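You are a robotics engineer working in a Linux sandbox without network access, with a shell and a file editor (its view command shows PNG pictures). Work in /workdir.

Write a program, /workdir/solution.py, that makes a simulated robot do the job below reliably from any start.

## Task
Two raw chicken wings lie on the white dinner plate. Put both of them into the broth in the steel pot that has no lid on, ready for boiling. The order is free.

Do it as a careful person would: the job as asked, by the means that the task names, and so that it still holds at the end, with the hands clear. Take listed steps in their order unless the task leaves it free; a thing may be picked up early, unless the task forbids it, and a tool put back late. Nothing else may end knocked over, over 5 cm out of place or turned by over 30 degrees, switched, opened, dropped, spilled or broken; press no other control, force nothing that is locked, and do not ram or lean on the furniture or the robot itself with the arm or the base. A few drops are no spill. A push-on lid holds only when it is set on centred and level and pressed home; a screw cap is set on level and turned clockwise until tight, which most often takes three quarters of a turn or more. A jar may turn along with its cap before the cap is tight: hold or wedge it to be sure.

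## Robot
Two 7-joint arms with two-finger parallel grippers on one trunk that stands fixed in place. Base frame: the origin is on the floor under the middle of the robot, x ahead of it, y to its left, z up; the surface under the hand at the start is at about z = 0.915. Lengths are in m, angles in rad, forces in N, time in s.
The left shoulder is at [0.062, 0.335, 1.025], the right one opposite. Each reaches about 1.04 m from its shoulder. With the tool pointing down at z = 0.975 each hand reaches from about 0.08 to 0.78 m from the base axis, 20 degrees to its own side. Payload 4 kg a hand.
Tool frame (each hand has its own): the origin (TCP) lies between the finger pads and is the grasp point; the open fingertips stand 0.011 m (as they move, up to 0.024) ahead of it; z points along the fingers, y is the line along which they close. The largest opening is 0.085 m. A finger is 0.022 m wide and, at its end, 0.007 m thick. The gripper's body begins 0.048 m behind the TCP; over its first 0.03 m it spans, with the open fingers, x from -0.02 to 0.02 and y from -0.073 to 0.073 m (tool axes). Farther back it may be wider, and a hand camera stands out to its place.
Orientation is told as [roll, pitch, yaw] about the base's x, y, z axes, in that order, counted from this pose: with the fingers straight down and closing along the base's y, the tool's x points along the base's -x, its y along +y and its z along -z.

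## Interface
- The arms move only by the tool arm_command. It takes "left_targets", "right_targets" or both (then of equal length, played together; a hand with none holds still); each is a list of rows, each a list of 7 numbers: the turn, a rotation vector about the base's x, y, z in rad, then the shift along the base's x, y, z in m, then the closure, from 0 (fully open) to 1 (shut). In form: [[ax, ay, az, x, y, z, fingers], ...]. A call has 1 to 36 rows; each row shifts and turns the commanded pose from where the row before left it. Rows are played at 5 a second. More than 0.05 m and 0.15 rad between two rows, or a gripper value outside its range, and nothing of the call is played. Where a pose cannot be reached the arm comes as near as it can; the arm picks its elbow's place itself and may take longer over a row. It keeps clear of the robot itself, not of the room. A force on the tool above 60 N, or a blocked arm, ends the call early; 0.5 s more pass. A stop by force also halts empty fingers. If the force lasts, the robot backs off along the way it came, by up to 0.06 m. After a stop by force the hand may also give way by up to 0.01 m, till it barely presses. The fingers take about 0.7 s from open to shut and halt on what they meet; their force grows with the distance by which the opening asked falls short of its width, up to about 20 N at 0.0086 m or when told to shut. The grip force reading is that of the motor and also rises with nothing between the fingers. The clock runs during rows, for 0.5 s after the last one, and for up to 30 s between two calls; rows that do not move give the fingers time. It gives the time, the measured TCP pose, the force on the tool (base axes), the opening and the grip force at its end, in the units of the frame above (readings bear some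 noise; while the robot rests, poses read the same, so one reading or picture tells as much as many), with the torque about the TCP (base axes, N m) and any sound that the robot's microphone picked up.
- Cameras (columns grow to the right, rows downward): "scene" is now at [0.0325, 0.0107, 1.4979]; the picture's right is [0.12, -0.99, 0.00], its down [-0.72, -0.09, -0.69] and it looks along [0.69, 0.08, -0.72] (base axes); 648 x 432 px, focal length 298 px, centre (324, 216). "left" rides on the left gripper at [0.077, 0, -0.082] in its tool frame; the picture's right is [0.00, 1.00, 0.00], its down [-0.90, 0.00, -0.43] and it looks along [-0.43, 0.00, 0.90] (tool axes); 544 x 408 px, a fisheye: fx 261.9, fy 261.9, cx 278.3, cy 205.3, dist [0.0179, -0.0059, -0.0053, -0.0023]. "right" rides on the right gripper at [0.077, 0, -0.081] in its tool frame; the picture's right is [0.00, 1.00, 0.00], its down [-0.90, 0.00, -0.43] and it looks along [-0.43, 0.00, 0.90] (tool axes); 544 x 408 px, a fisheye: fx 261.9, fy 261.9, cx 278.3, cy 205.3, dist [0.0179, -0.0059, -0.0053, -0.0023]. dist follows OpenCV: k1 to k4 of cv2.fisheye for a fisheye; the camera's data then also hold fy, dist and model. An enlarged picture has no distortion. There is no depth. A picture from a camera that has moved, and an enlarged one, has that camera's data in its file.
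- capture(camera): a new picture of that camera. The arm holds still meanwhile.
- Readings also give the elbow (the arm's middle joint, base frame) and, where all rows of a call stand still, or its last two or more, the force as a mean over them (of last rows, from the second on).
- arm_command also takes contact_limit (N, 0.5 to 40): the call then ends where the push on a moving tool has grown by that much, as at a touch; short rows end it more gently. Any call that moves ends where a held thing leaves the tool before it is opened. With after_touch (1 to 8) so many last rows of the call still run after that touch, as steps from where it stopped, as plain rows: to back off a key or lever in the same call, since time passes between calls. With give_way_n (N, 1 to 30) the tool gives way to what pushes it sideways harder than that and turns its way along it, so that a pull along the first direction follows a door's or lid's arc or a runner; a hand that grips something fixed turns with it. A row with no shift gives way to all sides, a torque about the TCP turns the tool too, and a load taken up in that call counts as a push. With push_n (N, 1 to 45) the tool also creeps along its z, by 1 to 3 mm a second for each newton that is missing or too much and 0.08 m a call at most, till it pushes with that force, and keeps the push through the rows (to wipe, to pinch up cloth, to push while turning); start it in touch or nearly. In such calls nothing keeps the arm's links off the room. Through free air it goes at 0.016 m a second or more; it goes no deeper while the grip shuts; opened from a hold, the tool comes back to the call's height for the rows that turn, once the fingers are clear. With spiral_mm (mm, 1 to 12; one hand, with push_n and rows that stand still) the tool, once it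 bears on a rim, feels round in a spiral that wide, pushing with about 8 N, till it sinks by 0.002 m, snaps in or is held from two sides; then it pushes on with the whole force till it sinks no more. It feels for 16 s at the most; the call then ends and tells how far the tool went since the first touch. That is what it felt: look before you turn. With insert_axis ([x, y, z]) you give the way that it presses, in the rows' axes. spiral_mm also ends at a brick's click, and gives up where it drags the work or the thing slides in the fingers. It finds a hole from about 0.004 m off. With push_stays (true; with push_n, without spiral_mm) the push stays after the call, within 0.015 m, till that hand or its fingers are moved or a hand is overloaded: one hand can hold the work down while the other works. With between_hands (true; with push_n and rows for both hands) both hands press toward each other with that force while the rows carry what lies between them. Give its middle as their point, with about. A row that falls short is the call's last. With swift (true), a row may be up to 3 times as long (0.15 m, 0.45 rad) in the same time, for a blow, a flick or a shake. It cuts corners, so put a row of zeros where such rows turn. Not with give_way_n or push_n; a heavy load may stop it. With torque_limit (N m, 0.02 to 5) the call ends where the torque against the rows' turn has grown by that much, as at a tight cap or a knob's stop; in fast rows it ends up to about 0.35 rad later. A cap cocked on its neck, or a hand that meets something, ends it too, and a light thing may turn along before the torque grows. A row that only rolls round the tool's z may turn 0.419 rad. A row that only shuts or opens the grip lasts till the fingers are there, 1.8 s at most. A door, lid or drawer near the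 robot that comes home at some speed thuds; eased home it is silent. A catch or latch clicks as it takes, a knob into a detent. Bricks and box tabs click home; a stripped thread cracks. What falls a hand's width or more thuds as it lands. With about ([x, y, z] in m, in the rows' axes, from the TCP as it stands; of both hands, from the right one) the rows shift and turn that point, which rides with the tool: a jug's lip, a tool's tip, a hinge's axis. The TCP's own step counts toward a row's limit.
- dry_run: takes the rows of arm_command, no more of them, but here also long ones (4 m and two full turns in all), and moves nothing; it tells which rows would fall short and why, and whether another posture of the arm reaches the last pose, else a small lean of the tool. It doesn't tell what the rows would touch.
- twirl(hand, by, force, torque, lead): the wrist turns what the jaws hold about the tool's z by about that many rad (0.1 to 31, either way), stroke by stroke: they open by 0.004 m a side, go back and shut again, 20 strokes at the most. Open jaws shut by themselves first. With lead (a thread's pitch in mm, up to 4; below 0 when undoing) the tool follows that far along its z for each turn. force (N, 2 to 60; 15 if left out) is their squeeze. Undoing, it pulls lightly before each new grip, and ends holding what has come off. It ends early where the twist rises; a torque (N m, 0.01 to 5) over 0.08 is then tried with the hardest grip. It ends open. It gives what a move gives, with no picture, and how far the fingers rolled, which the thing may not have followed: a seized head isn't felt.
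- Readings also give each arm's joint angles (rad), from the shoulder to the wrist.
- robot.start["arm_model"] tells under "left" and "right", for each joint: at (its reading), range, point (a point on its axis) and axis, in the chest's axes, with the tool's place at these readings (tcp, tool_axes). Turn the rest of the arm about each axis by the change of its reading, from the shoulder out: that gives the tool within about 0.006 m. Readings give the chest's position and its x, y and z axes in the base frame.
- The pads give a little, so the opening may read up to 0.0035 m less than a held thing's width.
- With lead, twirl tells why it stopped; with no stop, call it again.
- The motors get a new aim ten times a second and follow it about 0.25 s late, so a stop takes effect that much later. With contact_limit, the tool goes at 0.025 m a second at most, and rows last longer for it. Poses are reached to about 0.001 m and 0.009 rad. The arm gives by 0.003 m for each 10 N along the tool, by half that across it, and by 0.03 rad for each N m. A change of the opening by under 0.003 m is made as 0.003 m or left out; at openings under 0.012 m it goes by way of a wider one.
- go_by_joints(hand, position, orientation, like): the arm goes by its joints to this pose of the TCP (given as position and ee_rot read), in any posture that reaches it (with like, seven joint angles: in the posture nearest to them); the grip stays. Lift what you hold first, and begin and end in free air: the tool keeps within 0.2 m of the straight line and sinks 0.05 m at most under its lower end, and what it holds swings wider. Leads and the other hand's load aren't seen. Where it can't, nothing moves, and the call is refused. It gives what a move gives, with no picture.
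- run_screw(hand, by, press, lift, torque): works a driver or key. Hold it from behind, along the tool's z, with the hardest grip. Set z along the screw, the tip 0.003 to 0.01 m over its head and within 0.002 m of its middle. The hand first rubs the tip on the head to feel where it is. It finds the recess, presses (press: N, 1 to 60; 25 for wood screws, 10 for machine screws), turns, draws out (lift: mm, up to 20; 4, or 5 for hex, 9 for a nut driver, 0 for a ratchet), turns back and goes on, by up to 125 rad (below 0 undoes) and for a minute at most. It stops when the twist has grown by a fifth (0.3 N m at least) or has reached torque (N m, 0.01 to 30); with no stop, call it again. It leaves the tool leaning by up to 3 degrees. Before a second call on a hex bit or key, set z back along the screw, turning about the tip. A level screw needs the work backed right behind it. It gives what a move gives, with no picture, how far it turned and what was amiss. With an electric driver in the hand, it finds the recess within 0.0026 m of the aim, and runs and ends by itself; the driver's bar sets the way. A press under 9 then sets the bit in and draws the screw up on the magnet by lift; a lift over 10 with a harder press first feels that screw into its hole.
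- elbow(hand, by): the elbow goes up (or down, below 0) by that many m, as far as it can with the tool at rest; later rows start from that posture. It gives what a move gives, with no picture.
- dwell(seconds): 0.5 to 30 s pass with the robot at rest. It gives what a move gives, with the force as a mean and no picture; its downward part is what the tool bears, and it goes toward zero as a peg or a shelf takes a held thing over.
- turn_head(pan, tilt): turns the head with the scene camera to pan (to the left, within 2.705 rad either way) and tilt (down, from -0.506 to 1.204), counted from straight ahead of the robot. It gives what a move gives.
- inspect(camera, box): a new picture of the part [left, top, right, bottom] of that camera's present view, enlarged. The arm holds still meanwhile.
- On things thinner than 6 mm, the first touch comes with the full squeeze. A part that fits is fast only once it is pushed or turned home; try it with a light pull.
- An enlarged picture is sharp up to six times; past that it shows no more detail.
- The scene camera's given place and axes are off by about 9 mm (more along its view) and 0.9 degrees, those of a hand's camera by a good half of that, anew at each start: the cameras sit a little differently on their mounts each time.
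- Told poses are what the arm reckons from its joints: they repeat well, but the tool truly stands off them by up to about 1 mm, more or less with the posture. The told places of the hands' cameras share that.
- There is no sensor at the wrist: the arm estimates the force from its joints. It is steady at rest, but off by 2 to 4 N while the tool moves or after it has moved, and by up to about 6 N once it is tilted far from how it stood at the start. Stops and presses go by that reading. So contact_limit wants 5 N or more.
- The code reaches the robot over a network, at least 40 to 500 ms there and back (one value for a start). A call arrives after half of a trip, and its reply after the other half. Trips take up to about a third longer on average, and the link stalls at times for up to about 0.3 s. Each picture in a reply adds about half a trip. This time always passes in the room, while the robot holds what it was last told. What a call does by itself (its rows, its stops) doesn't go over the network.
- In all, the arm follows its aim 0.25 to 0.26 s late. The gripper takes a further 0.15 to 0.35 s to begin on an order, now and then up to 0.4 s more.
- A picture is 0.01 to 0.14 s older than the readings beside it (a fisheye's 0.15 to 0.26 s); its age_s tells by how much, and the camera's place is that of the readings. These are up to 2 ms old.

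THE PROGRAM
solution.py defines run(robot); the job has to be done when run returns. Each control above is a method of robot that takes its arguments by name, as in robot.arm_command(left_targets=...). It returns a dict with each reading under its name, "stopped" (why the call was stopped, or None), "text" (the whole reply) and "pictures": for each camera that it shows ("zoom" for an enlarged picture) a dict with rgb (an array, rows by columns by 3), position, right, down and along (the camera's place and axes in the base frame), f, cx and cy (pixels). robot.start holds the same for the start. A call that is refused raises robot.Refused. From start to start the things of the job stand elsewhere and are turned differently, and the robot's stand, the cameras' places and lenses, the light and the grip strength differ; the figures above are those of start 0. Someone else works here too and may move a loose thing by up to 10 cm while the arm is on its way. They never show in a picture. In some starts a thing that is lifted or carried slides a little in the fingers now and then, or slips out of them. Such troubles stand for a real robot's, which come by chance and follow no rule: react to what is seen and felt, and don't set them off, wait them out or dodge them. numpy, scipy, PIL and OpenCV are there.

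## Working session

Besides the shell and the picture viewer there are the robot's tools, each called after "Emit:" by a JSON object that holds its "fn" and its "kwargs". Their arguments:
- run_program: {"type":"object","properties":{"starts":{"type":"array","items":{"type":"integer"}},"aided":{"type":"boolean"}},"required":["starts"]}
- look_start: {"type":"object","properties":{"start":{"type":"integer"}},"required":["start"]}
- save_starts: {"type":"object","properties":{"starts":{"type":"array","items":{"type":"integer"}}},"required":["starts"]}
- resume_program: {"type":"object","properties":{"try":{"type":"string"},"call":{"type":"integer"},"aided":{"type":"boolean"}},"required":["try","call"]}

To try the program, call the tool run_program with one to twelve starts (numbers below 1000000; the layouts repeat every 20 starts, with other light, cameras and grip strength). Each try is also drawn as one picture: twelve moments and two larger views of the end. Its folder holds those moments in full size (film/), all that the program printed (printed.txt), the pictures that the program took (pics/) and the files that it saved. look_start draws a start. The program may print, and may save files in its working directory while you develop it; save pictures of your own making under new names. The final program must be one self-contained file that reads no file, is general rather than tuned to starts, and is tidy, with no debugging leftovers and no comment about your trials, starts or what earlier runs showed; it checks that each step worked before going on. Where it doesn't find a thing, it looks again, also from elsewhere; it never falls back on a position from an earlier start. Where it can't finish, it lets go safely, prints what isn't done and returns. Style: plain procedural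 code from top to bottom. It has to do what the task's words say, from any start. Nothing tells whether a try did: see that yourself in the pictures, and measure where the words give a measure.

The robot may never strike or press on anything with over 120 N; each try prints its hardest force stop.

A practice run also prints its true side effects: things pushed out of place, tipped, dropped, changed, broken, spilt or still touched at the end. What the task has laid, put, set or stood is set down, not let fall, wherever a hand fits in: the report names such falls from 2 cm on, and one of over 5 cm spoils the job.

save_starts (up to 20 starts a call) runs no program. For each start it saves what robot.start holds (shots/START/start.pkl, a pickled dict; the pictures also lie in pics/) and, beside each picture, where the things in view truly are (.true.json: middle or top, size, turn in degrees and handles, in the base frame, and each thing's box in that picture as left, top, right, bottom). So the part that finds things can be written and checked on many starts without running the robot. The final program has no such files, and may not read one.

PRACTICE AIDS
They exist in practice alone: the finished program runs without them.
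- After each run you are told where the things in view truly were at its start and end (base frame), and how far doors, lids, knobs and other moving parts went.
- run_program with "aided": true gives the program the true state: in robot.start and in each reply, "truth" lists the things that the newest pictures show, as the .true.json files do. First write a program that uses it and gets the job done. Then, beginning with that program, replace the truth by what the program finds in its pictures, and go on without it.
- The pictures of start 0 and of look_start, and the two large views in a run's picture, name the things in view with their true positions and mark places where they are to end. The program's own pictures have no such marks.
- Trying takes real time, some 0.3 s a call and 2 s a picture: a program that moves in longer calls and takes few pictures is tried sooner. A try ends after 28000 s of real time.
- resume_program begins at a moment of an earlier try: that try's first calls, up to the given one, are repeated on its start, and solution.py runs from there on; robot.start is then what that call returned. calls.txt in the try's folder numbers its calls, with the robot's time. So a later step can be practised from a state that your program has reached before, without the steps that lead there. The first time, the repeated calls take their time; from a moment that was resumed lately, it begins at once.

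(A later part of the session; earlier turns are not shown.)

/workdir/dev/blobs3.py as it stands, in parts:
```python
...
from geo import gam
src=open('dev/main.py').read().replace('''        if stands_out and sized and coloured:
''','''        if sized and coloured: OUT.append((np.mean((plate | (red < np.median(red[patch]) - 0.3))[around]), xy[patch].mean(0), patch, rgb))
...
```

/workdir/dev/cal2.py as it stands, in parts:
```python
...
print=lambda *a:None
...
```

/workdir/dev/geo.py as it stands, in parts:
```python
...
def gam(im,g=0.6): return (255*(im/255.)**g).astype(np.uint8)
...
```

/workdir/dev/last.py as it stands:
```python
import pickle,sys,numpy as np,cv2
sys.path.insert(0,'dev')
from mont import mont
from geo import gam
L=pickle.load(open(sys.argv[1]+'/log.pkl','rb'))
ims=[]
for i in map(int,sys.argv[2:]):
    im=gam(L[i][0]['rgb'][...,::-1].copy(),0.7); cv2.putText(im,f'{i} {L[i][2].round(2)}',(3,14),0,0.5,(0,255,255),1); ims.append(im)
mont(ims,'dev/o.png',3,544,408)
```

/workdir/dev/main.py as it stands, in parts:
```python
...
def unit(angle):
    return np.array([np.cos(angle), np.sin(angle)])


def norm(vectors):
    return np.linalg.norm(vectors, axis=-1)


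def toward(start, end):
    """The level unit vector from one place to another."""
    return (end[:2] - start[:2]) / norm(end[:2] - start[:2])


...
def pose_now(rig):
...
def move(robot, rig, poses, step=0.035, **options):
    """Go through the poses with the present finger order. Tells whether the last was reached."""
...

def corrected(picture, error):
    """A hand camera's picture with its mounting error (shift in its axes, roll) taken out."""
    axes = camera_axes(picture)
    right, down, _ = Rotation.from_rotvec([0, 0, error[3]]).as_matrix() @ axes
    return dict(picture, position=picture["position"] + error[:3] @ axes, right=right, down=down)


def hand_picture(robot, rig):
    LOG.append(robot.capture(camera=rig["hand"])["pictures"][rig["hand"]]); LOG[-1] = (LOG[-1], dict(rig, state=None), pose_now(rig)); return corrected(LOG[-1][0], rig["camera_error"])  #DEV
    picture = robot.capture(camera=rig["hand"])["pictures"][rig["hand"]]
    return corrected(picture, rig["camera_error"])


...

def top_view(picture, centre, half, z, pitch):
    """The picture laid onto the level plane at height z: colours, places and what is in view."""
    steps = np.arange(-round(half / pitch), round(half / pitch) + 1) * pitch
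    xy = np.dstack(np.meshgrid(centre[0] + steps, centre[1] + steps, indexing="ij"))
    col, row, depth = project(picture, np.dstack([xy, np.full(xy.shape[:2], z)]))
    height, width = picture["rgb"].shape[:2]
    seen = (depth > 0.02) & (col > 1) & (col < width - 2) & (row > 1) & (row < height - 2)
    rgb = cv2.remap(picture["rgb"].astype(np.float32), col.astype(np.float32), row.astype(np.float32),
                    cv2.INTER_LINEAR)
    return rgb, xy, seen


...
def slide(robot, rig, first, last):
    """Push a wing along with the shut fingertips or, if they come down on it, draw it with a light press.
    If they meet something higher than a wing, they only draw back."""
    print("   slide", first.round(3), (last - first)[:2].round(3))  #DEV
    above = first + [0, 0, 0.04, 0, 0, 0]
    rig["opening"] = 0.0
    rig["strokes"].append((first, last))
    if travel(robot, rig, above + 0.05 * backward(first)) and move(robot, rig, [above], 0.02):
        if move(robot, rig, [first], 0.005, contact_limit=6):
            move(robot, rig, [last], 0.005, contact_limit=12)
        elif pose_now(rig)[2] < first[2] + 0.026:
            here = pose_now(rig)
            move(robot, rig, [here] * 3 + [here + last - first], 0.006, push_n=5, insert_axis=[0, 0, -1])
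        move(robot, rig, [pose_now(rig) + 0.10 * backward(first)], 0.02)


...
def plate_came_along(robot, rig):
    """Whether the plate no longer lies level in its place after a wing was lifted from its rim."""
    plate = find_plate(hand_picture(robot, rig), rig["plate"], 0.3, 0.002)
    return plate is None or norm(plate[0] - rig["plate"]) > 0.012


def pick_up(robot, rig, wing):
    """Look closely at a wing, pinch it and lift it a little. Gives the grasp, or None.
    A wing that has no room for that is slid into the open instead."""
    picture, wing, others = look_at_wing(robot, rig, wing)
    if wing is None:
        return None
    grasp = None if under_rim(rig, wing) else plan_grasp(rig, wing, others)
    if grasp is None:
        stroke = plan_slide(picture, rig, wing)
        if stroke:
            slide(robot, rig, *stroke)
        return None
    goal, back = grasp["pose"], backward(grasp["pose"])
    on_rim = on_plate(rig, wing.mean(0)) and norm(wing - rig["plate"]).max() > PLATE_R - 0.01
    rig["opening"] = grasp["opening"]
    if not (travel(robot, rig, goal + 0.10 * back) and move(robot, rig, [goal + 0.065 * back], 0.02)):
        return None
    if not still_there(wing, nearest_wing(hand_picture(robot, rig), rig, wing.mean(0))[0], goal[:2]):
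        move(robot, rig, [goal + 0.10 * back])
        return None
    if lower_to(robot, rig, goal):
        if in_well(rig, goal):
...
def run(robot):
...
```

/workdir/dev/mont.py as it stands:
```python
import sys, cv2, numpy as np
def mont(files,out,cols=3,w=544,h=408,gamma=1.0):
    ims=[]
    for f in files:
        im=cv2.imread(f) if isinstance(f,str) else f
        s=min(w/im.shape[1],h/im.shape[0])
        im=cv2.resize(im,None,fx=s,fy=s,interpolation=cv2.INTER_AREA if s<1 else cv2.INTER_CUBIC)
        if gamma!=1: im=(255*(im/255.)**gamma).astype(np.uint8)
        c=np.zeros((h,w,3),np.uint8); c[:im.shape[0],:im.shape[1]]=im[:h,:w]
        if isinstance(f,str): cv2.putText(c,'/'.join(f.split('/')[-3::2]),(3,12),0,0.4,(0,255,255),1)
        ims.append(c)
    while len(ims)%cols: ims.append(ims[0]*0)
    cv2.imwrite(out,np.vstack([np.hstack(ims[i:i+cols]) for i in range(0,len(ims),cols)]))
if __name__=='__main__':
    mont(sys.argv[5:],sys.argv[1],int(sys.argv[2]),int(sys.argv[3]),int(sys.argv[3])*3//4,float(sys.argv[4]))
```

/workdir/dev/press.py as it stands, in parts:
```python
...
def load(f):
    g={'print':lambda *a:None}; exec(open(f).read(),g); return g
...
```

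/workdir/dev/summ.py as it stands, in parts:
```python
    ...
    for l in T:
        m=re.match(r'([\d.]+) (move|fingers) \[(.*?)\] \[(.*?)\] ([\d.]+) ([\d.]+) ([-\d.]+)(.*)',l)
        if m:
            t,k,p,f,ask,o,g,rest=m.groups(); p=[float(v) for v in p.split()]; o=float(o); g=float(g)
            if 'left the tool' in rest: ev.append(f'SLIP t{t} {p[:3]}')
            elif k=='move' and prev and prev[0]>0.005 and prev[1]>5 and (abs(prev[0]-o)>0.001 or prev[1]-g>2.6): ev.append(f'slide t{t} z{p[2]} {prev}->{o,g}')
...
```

Emit:
{"fn": "run_program", "kwargs": {"starts": [101,102,103,104,105,106,107,108]}}

```text
start 101: the program ran to its end; ended at 283 s after 145 calls; force stops 0; side effects: none; picture: runs/033_start101/film.png
truly, at the start (base frame, m): chicken wing middle [0.414, -0.12, 0.938]; stock pot middle [0.68, 0.033, 1.003], turned -90.0 degrees; chicken wing middle [0.317, -0.122, 0.936]; dinner plate middle [0.36, -0.12, 0.927], turned -90.0 degrees; salt canister lid middle [0.789, 0.327, 1.06], turned -28.0 degrees; trivet middle [0.62, 0.64, 0.924], turned -90.0 degrees; red salt canister middle [0.789, 0.327, 0.989], turned -28.0 degrees
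truly, at the end (base frame, m): stock pot middle [0.68, 0.033, 1.003], turned -90.0 degrees; dinner plate middle [0.36, -0.12, 0.927], turned -90.0 degrees; foam meat tray middle [0.623, -0.281, 0.938], turned -97.0 degrees; soaked meat pad middle [0.622, -0.283, 0.922], its own corners [[0.566, -0.141, 0.921], [0.529, -0.397, 0.921], [0.669, -0.42, 0.928], [0.708, -0.168, 0.925]], 100% lying open; salt canister lid middle [0.789, 0.327, 1.06], turned -28.0 degrees
truly, parts that move: top pantry drawers pan drawer slides from 0 (shut) to 475 (open) mm: 0 at the start, 0 to 0 on the way, 0 at the end; left rear knob turns from 180 (shut) to 0 (open) degrees: 180 at the start, 180 to 180 on the way, 180 at the end; left front knob turns from 180 (shut) to 0 (open) degrees: 180 at the start, 180 to 180 on the way, 180 at the end; middle pantry drawers pan drawer slides from 0 (shut) to 475 (open) mm: 0 at the start, 0 to 0 on the way, 0 at the end; timer start button slides from 0 (shut) to 4 (open) mm: -0 at the start, -0 to -0 on the way, -0 at the end
TEST drop at 0.49 [ 0.484 -0.029  1.199]
TEST drop at 0.47 [0.555 0.087 1.2  ]
Both wings lie in the broth.

start 102: the program ran to its end; ended at 265 s after 160 calls; force stops 0; side effects: serving plate was pushed out of place; picture: runs/033_start102/film.png
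truly, at the start (base frame, m): chicken wing middle [0.414, -0.07, 0.938]; stock pot middle [0.68, 0.083, 1.003], turned -90.0 degrees; chicken wing middle [0.317, -0.072, 0.936]; dinner plate middle [0.36, -0.07, 0.927], turned -90.0 degrees; salt canister lid middle [0.789, 0.377, 1.06], turned -28.0 degrees; red salt canister middle [0.789, 0.377, 0.989], turned -28.0 degrees
truly, at the end (base frame, m): stock pot middle [0.68, 0.083, 1.003], turned -90.0 degrees; dinner plate middle [0.249, -0.143, 0.927], turned -113.0 degrees; salt canister lid middle [0.789, 0.377, 1.06], turned -28.0 degrees; foam meat tray middle [0.623, -0.231, 0.938], turned -97.0 degrees; soaked meat pad middle [0.622, -0.233, 0.922], its own corners [[0.566, -0.091, 0.921], [0.529, -0.347, 0.921], [0.669, -0.37, 0.928], [0.708, -0.118, 0.925]], 100% lying open
truly, parts that move: top pantry drawers pan drawer slides from 0 (shut) to 475 (open) mm: 0 at the start, 0 to 0 on the way, 0 at the end; left rear knob turns from 180 (shut) to 0 (open) degrees: 180 at the start, 180 to 180 on the way, 180 at the end; left front knob turns from 180 (shut) to 0 (open) degrees: 180 at the start, 180 to 180 on the way, 180 at the end; middle pantry drawers pan drawer slides from 0 (shut) to 475 (open) mm: 0 at the start, 0 to 0 on the way, 0 at the end; timer start button slides from 0 (shut) to 4 (open) mm: -0 at the start, -0 to -0 on the way, -0 at the end
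TEST drop at 0.39 [0.452 0.006 1.2  ]
TEST drop at 0.57 [ 0.476 -0.01   1.2  ]
Both wings lie in the broth.

start 103: the program ran to its end; ended at 375 s after 196 calls; force stops 0; side effects: none; picture: runs/033_start103/film.png
truly, at the start (base frame, m): chicken wing middle [0.414, -0.02, 0.938]; stock pot middle [0.68, 0.133, 1.003], turned -90.0 degrees; chicken wing middle [0.317, -0.022, 0.936]; foam meat tray middle [0.623, -0.181, 0.938], turned -97.0 degrees; soaked meat pad middle [0.622, -0.183, 0.922], its own corners [[0.566, -0.041, 0.921], [0.529, -0.297, 0.921], [0.669, -0.32, 0.928], [0.708, -0.068, 0.925]], 100% lying open; dinner plate middle [0.36, -0.02, 0.927], turned -90.0 degrees; tongs middle [0.656, -0.545, 0.93], turned 0.0 degrees; salt canister lid middle [0.789, 0.427, 1.06], turned -28.0 degrees; top pantry drawers pan drawer middle [0.447, -0.08, 0.782], slid to 0.0 (shut 0.0, open 0.475)
truly, at the end (base frame, m): stock pot middle [0.68, 0.133, 1.003], turned -90.0 degrees; salt canister lid middle [0.789, 0.427, 1.06], turned -28.0 degrees; dinner plate middle [0.36, -0.02, 0.927], turned -90.0 degrees; tongs middle [0.656, -0.545, 0.93], turned 0.0 degrees
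truly, parts that move: top pantry drawers pan drawer slides from 0 (shut) to 475 (open) mm: 0 at the start, 0 to 0 on the way, 0 at the end; left rear knob turns from 180 (shut) to 0 (open) degrees: 180 at the start, 180 to 180 on the way, 180 at the end; left front knob turns from 180 (shut) to 0 (open) degrees: 180 at the start, 180 to 180 on the way, 180 at the end; middle pantry drawers pan drawer slides from 0 (shut) to 475 (open) mm: 0 at the start, 0 to 0 on the way, 0 at the end; timer start button slides from 0 (shut) to 4 (open) mm: -0 at the start, -0 to -0 on the way, -0 at the end
TEST drop at 0.26 [0.408 0.037 1.2  ]
TEST drop at 0.45 [0.524 0.191 1.2  ]
Both wings lie in the broth.

start 104: the program ran to its end; ended at 311 s after 149 calls; force stops 0; side effects: none; picture: runs/033_start104/film.png
truly, at the start (base frame, m): chicken wing middle [0.414, -0.12, 0.938]; stock pot middle [0.68, 0.033, 1.003], turned -90.0 degrees; chicken wing middle [0.317, -0.122, 0.936]; dinner plate middle [0.36, -0.12, 0.927], turned -90.0 degrees; salt canister lid middle [0.789, 0.327, 1.06], turned -28.0 degrees; trivet middle [0.62, 0.64, 0.924], turned -90.0 degrees; red salt canister middle [0.789, 0.327, 0.989], turned -28.0 degrees
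truly, at the end (base frame, m): stock pot middle [0.68, 0.033, 1.003], turned -90.0 degrees; dinner plate middle [0.359, -0.12, 0.927], turned -90.0 degrees; foam meat tray middle [0.623, -0.281, 0.938], turned -97.0 degrees; soaked meat pad middle [0.622, -0.283, 0.922], its own corners [[0.566, -0.141, 0.921], [0.529, -0.397, 0.921], [0.669, -0.42, 0.928], [0.708, -0.168, 0.925]], 100% lying open; salt canister lid middle [0.789, 0.327, 1.06], turned -28.0 degrees
truly, parts that move: top pantry drawers pan drawer slides from 0 (shut) to 475 (open) mm: 0 at the start, 0 to 0 on the way, 0 at the end; left rear knob turns from 180 (shut) to 0 (open) degrees: 180 at the start, 180 to 180 on the way, 180 at the end; left front knob turns from 180 (shut) to 0 (open) degrees: 180 at the start, 180 to 180 on the way, 180 at the end; timer start button slides from 0 (shut) to 4 (open) mm: -0 at the start, -0 to -0 on the way, -0 at the end; middle pantry drawers pan drawer slides from 0 (shut) to 475 (open) mm: 0 at the start, 0 to 0 on the way, 0 at the end
TEST drop at 0.49 [ 0.486 -0.028  1.199]
TEST drop at 0.26 [0.505 0.07  1.2  ]
Both wings lie in the broth.

start 105: the program ran to its end; ended at 304 s after 148 calls; force stops 0; side effects: none; picture: runs/033_start105/film.png
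truly, at the start (base frame, m): chicken wing middle [0.414, -0.07, 0.938]; stock pot middle [0.68, 0.083, 1.003], turned -90.0 degrees; chicken wing middle [0.317, -0.072, 0.936]; dinner plate middle [0.36, -0.07, 0.927], turned -90.0 degrees; foam meat tray middle [0.623, -0.231, 0.938], turned -97.0 degrees; soaked meat pad middle [0.622, -0.233, 0.922], its own corners [[0.566, -0.091, 0.921], [0.529, -0.347, 0.921], [0.669, -0.37, 0.928], [0.708, -0.118, 0.925]], 100% lying open; top pantry drawers pan drawer middle [0.447, -0.13, 0.782], slid to 0.0 (shut 0.0, open 0.475); tongs middle [0.656, -0.595, 0.93], turned 0.0 degrees
truly, at the end (base frame, m): stock pot middle [0.68, 0.083, 1.003], turned -90.0 degrees; salt canister lid middle [0.789, 0.377, 1.06], turned -28.0 degrees; foam meat tray middle [0.623, -0.231, 0.938], turned -97.0 degrees; soaked meat pad middle [0.622, -0.233, 0.922], its own corners [[0.566, -0.091, 0.921], [0.529, -0.347, 0.921], [0.669, -0.37, 0.928], [0.708, -0.118, 0.925]], 100% lying open; dinner plate middle [0.36, -0.07, 0.927], turned -90.0 degrees
truly, parts that move: top pantry drawers pan drawer slides from 0 (shut) to 475 (open) mm: 0 at the start, 0 to 0 on the way, 0 at the end; left rear knob turns from 180 (shut) to 0 (open) degrees: 180 at the start, 180 to 180 on the way, 180 at the end; left front knob turns from 180 (shut) to 0 (open) degrees: 180 at the start, 180 to 180 on the way, 180 at the end; middle pantry drawers pan drawer slides from 0 (shut) to 475 (open) mm: 0 at the start, 0 to 0 on the way, 0 at the end; timer start button slides from 0 (shut) to 4 (open) mm: -0 at the start, -0 to -0 on the way, -0 at the end
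TEST drop at 0.45 [0.468 0.017 1.2  ]
TEST drop at 0.26 [0.49  0.132 1.2  ]
Both wings lie in the broth.

start 106: the program ran to its end; ended at 224 s after 127 calls; force stops 0; side effects: wing was dropped, not set down; chicken wing was let fall 21 cm into its place; picture: runs/033_start106/film.png
truly, at the start (base frame, m): chicken wing middle [0.414, -0.02, 0.938]; stock pot middle [0.68, 0.133, 1.003], turned -90.0 degrees; chicken wing middle [0.317, -0.022, 0.936]; foam meat tray middle [0.623, -0.181, 0.938], turned -97.0 degrees; soaked meat pad middle [0.622, -0.183, 0.922], its own corners [[0.566, -0.041, 0.921], [0.529, -0.297, 0.921], [0.669, -0.32, 0.928], [0.708, -0.068, 0.925]], 100% lying open; dinner plate middle [0.36, -0.02, 0.927], turned -90.0 degrees; tongs middle [0.656, -0.545, 0.93], turned 0.0 degrees; salt canister lid middle [0.789, 0.427, 1.06], turned -28.0 degrees; top pantry drawers pan drawer middle [0.447, -0.08, 0.782], slid to 0.0 (shut 0.0, open 0.475)
truly, at the end (base frame, m): stock pot middle [0.68, 0.133, 1.003], turned -90.0 degrees; salt canister lid middle [0.789, 0.427, 1.06], turned -28.0 degrees; tongs middle [0.656, -0.545, 0.93], turned 0.0 degrees; dinner plate middle [0.356, -0.022, 0.927], turned -88.0 degrees
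truly, parts that move: top pantry drawers pan drawer slides from 0 (shut) to 475 (open) mm: 0 at the start, 0 to 0 on the way, 0 at the end; left rear knob turns from 180 (shut) to 0 (open) degrees: 180 at the start, 180 to 180 on the way, 180 at the end; left front knob turns from 180 (shut) to 0 (open) degrees: 180 at the start, 180 to 180 on the way, 180 at the end; middle pantry drawers pan drawer slides from 0 (shut) to 475 (open) mm: 0 at the start, 0 to 0 on the way, 0 at the end; timer start button slides from 0 (shut) to 4 (open) mm: -0 at the start, -0 to -0 on the way, -0 at the end
TEST drop at 0.51 [0.491 0.072 1.2  ]
TEST drop at 0.27 [0.502 0.122 1.199]
Both wings lie in the broth.

start 107: the program ran to its end; ended at 229 s after 117 calls; force stops 0; side effects: none; picture: runs/033_start107/film.png
truly, at the start (base frame, m): chicken wing middle [0.414, -0.12, 0.938]; stock pot middle [0.68, 0.033, 1.003], turned -90.0 degrees; chicken wing middle [0.317, -0.122, 0.936]; salt canister lid middle [0.789, 0.327, 1.06], turned -28.0 degrees; red salt canister middle [0.789, 0.327, 0.989], turned -28.0 degrees; dinner plate middle [0.36, -0.12, 0.927], turned -90.0 degrees; trivet middle [0.62, 0.64, 0.924], turned -90.0 degrees; blue ceramic salt pig middle [0.895, 0.341, 0.996], turned -90.0 degrees
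truly, at the end (base frame, m): stock pot middle [0.68, 0.033, 1.003], turned -90.0 degrees; dinner plate middle [0.36, -0.12, 0.927], turned -90.0 degrees; foam meat tray middle [0.623, -0.281, 0.938], turned -97.0 degrees; soaked meat pad middle [0.622, -0.283, 0.922], its own corners [[0.566, -0.141, 0.921], [0.529, -0.397, 0.921], [0.669, -0.42, 0.928], [0.708, -0.168, 0.925]], 100% lying open; salt canister lid middle [0.789, 0.327, 1.06], turned -28.0 degrees
truly, parts that move: top pantry drawers pan drawer slides from 0 (shut) to 475 (open) mm: 0 at the start, 0 to 0 on the way, 0 at the end; left rear knob turns from 180 (shut) to 0 (open) degrees: 180 at the start, 180 to 180 on the way, 180 at the end; left front knob turns from 180 (shut) to 0 (open) degrees: 180 at the start, 180 to 180 on the way, 180 at the end; middle pantry drawers pan drawer slides from 0 (shut) to 475 (open) mm: 0 at the start, 0 to 0 on the way, 0 at the end; timer start button slides from 0 (shut) to 4 (open) mm: -0 at the start, -0 to -0 on the way, -0 at the end
TEST drop at 0.36 [ 0.443 -0.046  1.2  ]
TEST drop at 0.54 [ 0.501 -0.022  1.199]
Both wings lie in the broth.

start 108: the program ran to its end; ended at 269 s after 126 calls; force stops 0; side effects: none; picture: runs/033_start108/film.png
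truly, at the start (base frame, m): chicken wing middle [0.414, -0.07, 0.938]; stock pot middle [0.68, 0.083, 1.003], turned -90.0 degrees; chicken wing middle [0.317, -0.072, 0.936]; dinner plate middle [0.36, -0.07, 0.927], turned -90.0 degrees; foam meat tray middle [0.623, -0.231, 0.938], turned -97.0 degrees; soaked meat pad middle [0.622, -0.233, 0.922], its own corners [[0.566, -0.091, 0.921], [0.529, -0.347, 0.921], [0.669, -0.37, 0.928], [0.708, -0.118, 0.925]], 100% lying open; top pantry drawers pan drawer middle [0.447, -0.13, 0.782], slid to 0.0 (shut 0.0, open 0.475); salt canister lid middle [0.789, 0.377, 1.06], turned -28.0 degrees; tongs middle [0.656, -0.595, 0.93], turned 0.0 degrees; red salt canister middle [0.789, 0.377, 0.989], turned -28.0 degrees
truly, at the end (base frame, m): stock pot middle [0.68, 0.083, 1.003], turned -90.0 degrees; chicken wing middle [0.526, 0.096, 0.93]; salt canister lid middle [0.789, 0.377, 1.06], turned -28.0 degrees; foam meat tray middle [0.623, -0.231, 0.938], turned -97.0 degrees; soaked meat pad middle [0.622, -0.233, 0.922], its own corners [[0.566, -0.091, 0.921], [0.529, -0.347, 0.921], [0.669, -0.37, 0.928], [0.708, -0.118, 0.925]], 100% lying open; dinner plate middle [0.36, -0.07, 0.927], turned -90.0 degrees
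truly, parts that move: top pantry drawers pan drawer slides from 0 (shut) to 475 (open) mm: 0 at the start, 0 to 0 on the way, 0 at the end; left rear knob turns from 180 (shut) to 0 (open) degrees: 180 at the start, 180 to 180 on the way, 180 at the end; left front knob turns from 180 (shut) to 0 (open) degrees: 180 at the start, 180 to 180 on the way, 180 at the end; middle pantry drawers pan drawer slides from 0 (shut) to 475 (open) mm: 0 at the start, 0 to 0 on the way, 0 at the end; timer start button slides from 0 (shut) to 4 (open) mm: -0 at the start, -0 to -0 on the way, -0 at the end
TEST drop at 0.43 [0.468 0.009 1.199]
Not done: only 1 of the two wings could be seen in the broth.
```

```bash
cd /workdir && python3 dev/summ.py 033 | sed -E 's/slide \[ ?([-0-9.]+) +([-0-9.]+)[^]]*\]/sl(\1,\2)/g; s/heard., .thud.\)\]//g' | cut -c1-800
```

```text
033_start101 283.0 pot[] g(0.328,-0.1)>(0.327,-0.101) TEST drop at 0.49 [ 0.484 -0.029 1.199]  pot[] g(0.416,-0.117)>(0.415,-0.116) touch0.95 pot[51]  sl(0.506,-0.031) [-0.04 0.069] g(0.491,0.065)  sl(0.5,0.064) [-0.057 0.057] touch0.969 g(0.492,0.062)  sl(0.488,0.054) [-0.057 0.057] touch0.964 g(0.49,0.07)  sl(0.504,0.06) [-0.04 0.069] touch0.971 g(0.491,0.071)  sl(0.496,0.071) [-0.04 0.069] touch0.968 g(0.469,0.122) TEST drop at 0.47 [0.555 0.087 1.2 ]  pot[51] g(0.489,0.13) touch0.951 pot[93] Both win
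033_start102 264.6 pot[] g(0.325,-0.052)>(0.323,-0.05) TEST drop at 0.39 [0.452 0.006 1.2 ]  pot[] g(0.412,-0.053)>(0.411,-0.042) slide t78.7 z0.97 (0.0333, 11.5)->(0.0316, 7.1) slide t91.5 z1.141 (0.0245, 11.0)->(0.0235, 9.3) touch0.95 pot[36] g(0.435,0.04)>(0.44,0.052) touch0.968 g(0.371,-0.074)>(0.373,-0.076)>(0.244,-0.143)>(0.246,-0.146) TEST drop at 0.57 [ 0.476 -0.01 1.2 ]  pot[36] g(0.454,0.035) touch0.949 pot[35, 42] Both win
033_start103 374.6 pot[] g(0.324,0.003)>(0.324,-0.) TEST drop at 0.26 [0.408 0.037 1.2 ]  pot[] g(0.406,-0.018)>(0.406,-0.02) touch0.95 pot[42] g(0.431,0.181) slide t131.2 z0.964 (0.0476, 12.9)->(0.0455, 7.0) SLIP t132.2 [0.426, 0.181, 0.964] g(0.432,0.193) SLIP t179.0 [0.418, 0.196, 1.004] g(0.415,0.205) SLIP t215.4 [0.414, 0.205, 1.037] g(0.421,0.236)>(0.421,0.23) TEST drop at 0.45 [0.524 0.191 1.2 ]  pot[42] g(0.557,0.293)  sl(0.555,0.256) [-0.04 0.069] touch0.962 g(0.561,0.293)  sl(0.541,0.256) [-0.04 0.069] touch0.958 g(0.55,0.32) touch0.952 pot[48, 41] Both win
033_start104 310.6 pot[] g(0.327,-0.102)>(0.325,-0.101) TEST drop at 0.49 [ 0.486 -0.028 1.199]  pot[] g(0.415,-0.12)>(0.415,-0.12) touch0.95 pot[49]  sl(0.522,-0.092) [-0.04 0.069] touch0.959  sl(0.515,-0.079) [-0.04 0.069]  sl(0.497,-0.053) [-0.04 0.069]  sl(0.472,-0.032) [-0.021 0.077] g(0.472,0.075) TEST drop at 0.26 [0.505 0.07 1.2 ]  pot[49]  sl(0.455,-0.01) [-0.021 0.077] touch0.963 g(0.466,0.093) slide t271.6 z0.966 (0.0372, 12.4)->(0.0384, 9.9) touch0.951 pot[45, 46] Both win
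033_start105 303.4 pot[] g(0.326,-0.047)>(0.325,-0.048) TEST drop at 0.45 [0.468 0.017 1.2 ]  pot[] g(0.414,-0.066)>(0.414,-0.066) touch0.95 pot[42]  sl(0.52,-0.007) [-0.057 0.057] g(0.481,0.082)  sl(0.484,0.082) [-0.057 0.057] touch0.968 g(0.45,0.138) slide t166.6 z0.962 (0.0497, 16.8)->(0.0543, 6.8) SLIP t167.4 [0.441, 0.14, 0.963] g(0.456,0.139) TEST drop at 0.26 [0.49 0.132 1.2 ]  pot[41]  sl(0.506,0.135) [-0.057 0.057] touch0.958 g(0.499,0.192) touch0.947 pot[46, 39] Both win
033_start106 224.2 pot[] g(0.326,0.002)>(0.327,-0.001) TEST drop at 0.51 [0.491 0.072 1.2 ]  pot[] g(0.414,-0.019)>(0.416,-0.018) touch0.95 pot[39] g(0.521,0.012)  sl(0.529,0.013) [-0.057 0.057] touch0.949  sl(0.516,0.019) [-0.04 0.069] g(0.486,0.125) TEST drop at 0.27 [0.502 0.122 1.199]  pot[40]  sl(0.418,0.11) [0. 0.08] touch0.964 g(0.393,0.162)>(0.388,0.181) slide t209.2 z1.2 (0.0444, 11.2)->(0.0444, 6.7) SLIP t215.6 [0.646, 0.141, 1.2] pot[67] Both win
033_start107 228.7 pot[] g(0.327,-0.097)>(0.325,-0.101) TEST drop at 0.36 [ 0.443 -0.046 1.2 ]  pot[] g(0.393,-0.096)>(0.393,-0.099) touch0.95 pot[39] g(0.333,-0.102)>(0.327,-0.106) SLIP t115.4 [0.326, -0.106, 0.946] TEST drop at 0.54 [ 0.501 -0.022 1.199]  pot[37] g(0.484,0.018)  sl(0.5,-0.022) [-0.04 0.069] g(0.491,0.061)  sl(0.497,0.063) [-0.057 0.057] touch0.966 g(0.458,0.1) SLIP t190.2 [0.457, 0.1, 0.944] touch0.95 pot[86] Both win
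033_start108 269.3 pot[] g(0.328,-0.054)>(0.325,-0.056) TEST drop at 0.43 [0.468 0.009 1.199]  pot[] g(0.417,-0.07)>(0.414,-0.07) touch0.952 pot[44]  sl(0.517,-0.017) [-0.057 0.057] touch0.95  sl(0.498,0.047) [-0.057 0.057]  sl(0.494,0.1) [0. 0.08] touch0.969 Not done
```

```bash
cd /workdir && awk '$1+0>108 {f=1} $1+0>185 {f=0} f' runs/033_start102/trace.txt | grep -v "False" | cut -c1-135 | sed -n 8,75p; python3 - <<'EOF'
import pickle,numpy as np,subprocess
L=pickle.load(open('runs/033_start102/log.pkl','rb'))
print([(i,l[2][:3].round(2).tolist()) for i,l in enumerate(L)][13:26])
subprocess.run(['python3','dev/last.py','runs/033_start102']+[str(i) for i in (15,16,17,18,19,20)])
EOF
```

```text
   plate ring 0.71 [ 0.358 -0.07 ] [209. 172. 133.]
   blob [0.434 0.013] 59 True True True [-0.32, 0.24, 0.19]
   grasp 9.79 [0.435 0.04  0.962 2.356 0.    0.   ] 0.05 0.0635
116.1 move [ 0.435  0.04   1.062  2.351 -0.008 -0.002] [-0.3, -1.0, -0.7] 0.0635 0.0639 0.1  
117.2 move [0.435 0.039 1.028 2.36  0.004 0.009] [0.2, 0.1, -0.9] 0.0635 0.0639 0.0  
   blob [0.423 0.011] 56 True True True [-0.19, 0.23, 0.19]
120.9 move [0.434 0.039 0.962 2.362 0.004 0.002] [-0.7, -0.3, 0.6] 0.0635 0.0639 0.1  
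122.3 fingers [0.434 0.039 0.962 2.353 0.004 0.001] [-0.7, -0.1, 0.9] 0.04 0.0401 0.1  
123.6 fingers [0.434 0.039 0.963 2.36  0.003 0.   ] [-1.5, 0.2, 0.9] 0.0284 0.0316 7.3  
125.2 fingers [ 0.435  0.039  0.962  2.36   0.004 -0.001] [-2.3, 0.4, 2.8] 0.0233 0.0286 12.3  
126.8 move [0.435 0.039 0.987 2.362 0.003 0.003] [-0.5, -1.1, -4.1] 0.0233 0.0286 11.0  
128.5 move [ 0.434  0.039  1.062  2.358 -0.     0.003] [-2.4, -0.1, -4.7] 0.0233 0.0286 11.9  
   plate ring 0.31 [ 0.362 -0.048] [220. 182. 138.]
   plate ring 0.26 [ 0.322 -0.138] [225. 184. 138.]
   plate ring 0.22 [ 0.118 -0.148] [204. 165. 124.]
131.6 move [ 0.434  0.041  0.967  2.351  0.004 -0.006] [-1.5, 2.5, -1.1] 0.0233 0.0286 11.7  
133.0 fingers [ 0.434  0.041  0.966  2.351  0.004 -0.006] [-0.8, 2.3, -1.1] 0.0635 0.0639 0.0  
134.6 move [ 0.435  0.039  1.063  2.36  -0.004  0.001] [-0.3, 1.9, -0.6] 0.0635 0.0639 0.1  
136.3 move [ 0.335 -0.038  1.15   2.213  0.005  0.001] [-2.0, 0.9, -1.0] 0.085 0.0853 0.0  
   plate ring 0.82 [ 0.36 -0.07] [231. 190. 146.]
   blob [0.434 0.022] 58 True True True [-0.2, 0.23, 0.19]
137.9 move [ 0.327 -0.003  1.1    2.242  0.333  0.082] [-0.4, -0.2, 0.7] 0.085 0.0853 0.0  
   plate ring 0.71 [ 0.362 -0.07 ] [230. 190. 147.]
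   blob [0.438 0.022] 60 True True True [-0.23, 0.24, 0.19]
   grasp 9.39 [0.44  0.052 0.968 2.356 0.199 0.024] 0.049 0.0625
139.8 move [0.421 0.05  1.066 2.359 0.199 0.019] [-1.5, -0.3, -1.3] 0.0625 0.0619 0.1  
140.8 move [0.427 0.05  1.032 2.357 0.201 0.03 ] [-0.8, -0.4, -0.7] 0.0625 0.0619 0.1  
   blob [0.429 0.019] 56 True True True [-0.26, 0.23, 0.19]
144.5 move [0.439 0.052 0.967 2.357 0.2   0.021] [-1.2, -0.6, -0.3] 0.0625 0.0626 0.0  
145.9 fingers [0.439 0.052 0.968 2.356 0.2   0.021] [-1.6, 0.3, 0.1] 0.0392 0.0394 0.8  
147.2 fingers [0.439 0.052 0.968 2.356 0.2   0.021] [-1.7, 0.4, 0.5] 0.0282 0.0313 8.2  
148.0 fingers [0.439 0.052 0.968 2.356 0.198 0.019] [-1.5, 0.5, 0.4] 0.0239 0.0286 12.3  
149.8 move [0.434 0.051 0.992 2.355 0.197 0.024] [0.2, -0.7, -2.8] 0.0239 0.0286 11.4  
151.4 move [0.42  0.05  1.066 2.355 0.197 0.024] [-0.9, -0.6, -3.1] 0.0239 0.0279 10.8  
   plate ring 0.41 [ 0.366 -0.066] [228. 187. 145.]
153.9 move [ 0.363 -0.069  1.04   2.218  0.003 -0.008] [-0.4, 0.4, -1.7] 0.0239 0.0279 10.9  
157.8 move [ 0.363 -0.069  0.968  2.218 -0.003  0.   ] [-1.6, 0.4, 0.1] 0.0239 0.0279 10.3 stopped in row 17 (left hand): the force on 
160.1 fingers [ 0.362 -0.07   0.968  2.218 -0.003  0.   ] [-1.4, 0.7, -1.8] 0.0529 0.0527 0.0  
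161.5 move [ 0.362 -0.069  1.039  2.218 -0.004 -0.   ] [-0.8, 0.4, -1.9] 0.0529 0.0527 0.1  
162.9 move [ 0.339 -0.038  1.15   2.218  0.003 -0.   ] [0.1, 0.8, -1.0] 0.085 0.0847 0.1  
   plate ring 0.81 [ 0.246 -0.142] [213. 174. 136.]
   blob [ 0.358 -0.097] 54 True True True [-0.18, 0.23, 0.2]
   grasp 9.53 [ 0.371 -0.074  0.964  1.92   0.     0.   ] 0.046 0.059
164.5 move [ 0.344 -0.061  1.07   1.918 -0.001  0.004] [0.5, 0.8, 0.0] 0.085 0.0847 0.0  
   plate ring 0.44 [ 0.246 -0.144] [212. 174. 135.]
   blob [ 0.359 -0.096] 58 True True True [-0.19, 0.23, 0.2]
   grasp 9.85 [ 0.373 -0.076  0.964  1.833  0.     0.   ] 0.047 0.0605
166.2 move [ 0.374 -0.075  1.064  1.836  0.003 -0.002] [-0.2, -0.3, -1.0] 0.0605 0.0609 0.0  
167.3 move [ 0.373 -0.076  1.03   1.828  0.003 -0.002] [-0.4, 0.5, -0.1] 0.0605 0.0609 0.1  
   blob [ 0.357 -0.092] 61 True True True [-0.16, 0.22, 0.2]
171.0 move [ 0.373 -0.076  0.962  1.836  0.    -0.001] [-0.6, 0.2, -0.1] 0.0605 0.0609 0.1  
172.3 fingers [ 0.373 -0.076  0.963  1.836  0.    -0.001] [-0.4, 0.6, 0.1] 0.0376 0.0384 0.6  
173.7 fingers [ 0.373 -0.076  0.964  1.838  0.001 -0.003] [-0.6, 0.6, 0.7] 0.0264 0.0303 10.0  
175.1 fingers [ 0.373 -0.076  0.963  1.838  0.001 -0.003] [-0.6, 0.7, 1.7] 0.0234 0.0279 13.2  
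176.7 move [ 0.373 -0.076  0.988  1.832 -0.004 -0.   ] [-2.9, -0.9, -4.8] 0.0234 0.0279 12.2  
178.2 move [ 0.373 -0.076  1.063  1.832 -0.002 -0.001] [0.7, -0.8, -1.6] 0.0234 0.0279 12.7  
   plate ring 0.51 [ 0.248 -0.142] [212. 173. 133.]
180.0 move [ 0.246 -0.144  1.039  1.946  0.002  0.001] [-0.4, 1.4, -0.8] 0.0234 0.0279 12.6  
184.5 move [ 0.246 -0.144  0.948  1.946  0.001 -0.002] [-2.1, 1.8, 0.8] 0.0234 0.0279 12.5  
[(13, [0.67, 0.05, 1.14]), (14, [0.65, 0.09, 1.2]), (15, [0.33, -0.03, 1.15]), (16, [0.32, -0.02, 1.1]), (17, [0.43, 0.04, 1.03]), (18, [0.43, 0.04, 1.06]), (19, [0.33, -0.04, 1.15]), (20, [0.33, -0.0, 1.1]), (21, [0.43, 0.05, 1.03]), (22, [0.42, 0.05, 1.07]), (23, [0.34, -0.04, 1.15]), (24, [0.34, -0.06, 1.07]), (25, [0.37, -0.08, 1.03])]
```

View /workdir/dev/o.png

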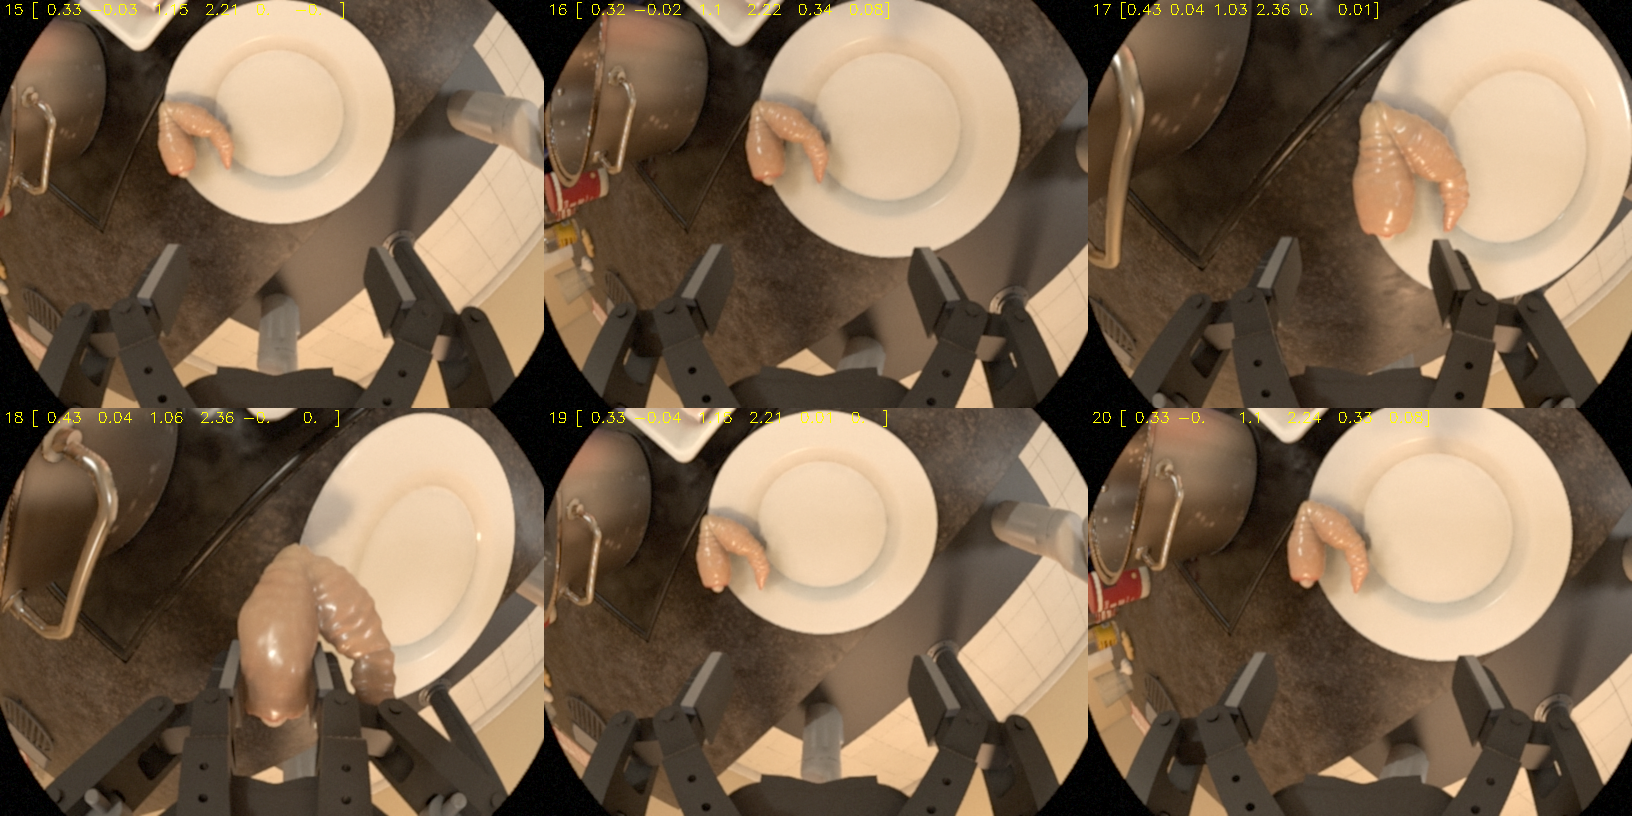

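```bash
cd /workdir && python3 - <<'EOF'
s=open('dev/main.py').read()
s=s.replace('''    """Whether the plate no longer lies level in its place after a wing was lifted from its rim."""
''','''    """Whether the plate follows a short move of the wing that was lifted from its rim."""
    move(robot, rig, [pose_now(rig) + np.r_[0.025 * toward(pose_now(rig), rig["plate"]), 0, 0, 0, 0]], 0.01)
''')
s=s.replace('first[2] + 0.026','first[2] + 0.035')
s=s.replace('''        if stroke:
            slide(robot, rig, *stroke)
''','''        if stroke:
            slide(robot, rig, *stroke)
        else:
            rig["strokes"].clear()
''')
open('dev/main.py','w').write(s)
EOF
cat > dev/grips.py <<'EOF'
import pickle,glob,re,numpy as np,cv2,sys
sys.path.insert(0,'dev')
from mont import mont
from geo import gam
A={'print':lambda *a:None}; exec(open('dev/main.py').read(),A); norm=A['norm']; unit=A['unit']
R=[]
for d in sorted(glob.glob('runs/0*_start*')):
    if int(d[5:8]) not in (20,22,25,32,33): continue
    L=pickle.load(open(d+'/log.pkl','rb')); T=open(d+'/trace.txt').read().splitlines()
    G=[];cur=None
    for l in T:
        if l.startswith('   grasp'):
            g=[float(v) for v in re.findall(r'[-\d.]+',l)]; cur=dict(m=g[0],pose=np.array(g[1:7]),w=g[7],op=g[8],held=None,slip=False); G.append(cur)
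        m=re.match(r'([\d.]+) (move|fingers) \[(.*?)\] \[(.*?)\] ([\d.]+) ([\d.]+) ([-\d.]+)(.*)',l)
        if l.startswith(('TEST','   slide')): cur=None
        if m and cur:
            t,k,p,fo,ask,o,g,rest=m.groups()
            if k=='fingers' and float(g)>9 and float(o)>0.012 and cur['held'] is None: cur['held']=float(o)
            if 'left the tool' in rest and float(p.split()[2])>0.95: cur['slip']=True
    for g in G:
        if g['held'] is None or norm(g['pose'][:2]-L[8][1]['plate'])<0.1: continue
        i=int(np.argmin([norm(l[2][:2]-g['pose'][:2])+abs(l[2][2]-g['pose'][2]-0.063)+0.1*abs(l[2][3]-g['pose'][3]) for l in L]))
        p,rig,pose=L[i-1]; pic=A['corrected'](p,rig['camera_error']); c=g['pose'][:2]
        rgb,xy,_=A['top_view'](pic,c,0.08,0.938,0.001)
        im=gam(rgb.astype(np.uint8)[...,::-1].copy(),0.7)
        px=lambda v:tuple(np.round((v-c)*1000+80).astype(int)[::-1].tolist())
        u,v=unit(g['pose'][3]),unit(g['pose'][3]+np.pi/2)
        for s in (1,-1): cv2.line(im,px(c+s*v*g['op']/2-0.011*u),px(c+s*v*g['op']/2+0.011*u),(0,0,255) if g['slip'] else (0,255,0),2)
        im=im[::-1,::-1].copy(); cv2.putText(im,f"{d[5:8]}_{d[-3:]} m{g['m']:.1f}",(2,12),0,0.4,(0,255,255),1); cv2.putText(im,f"w{g['w']*1000:.0f} h{g['held']*1000:.0f}",(2,155),0,0.4,(0,255,255),1)
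        R.append((g['slip'],g['held'],im))
R.sort(key=lambda r:(not r[0],-r[1])); print(len(R),sum(r[0] for r in R))
mont([r[2] for r in R[:63]],'dev/o.png',9,161,161)
EOF
python3 dev/grips.py
```

```text
61 15
```

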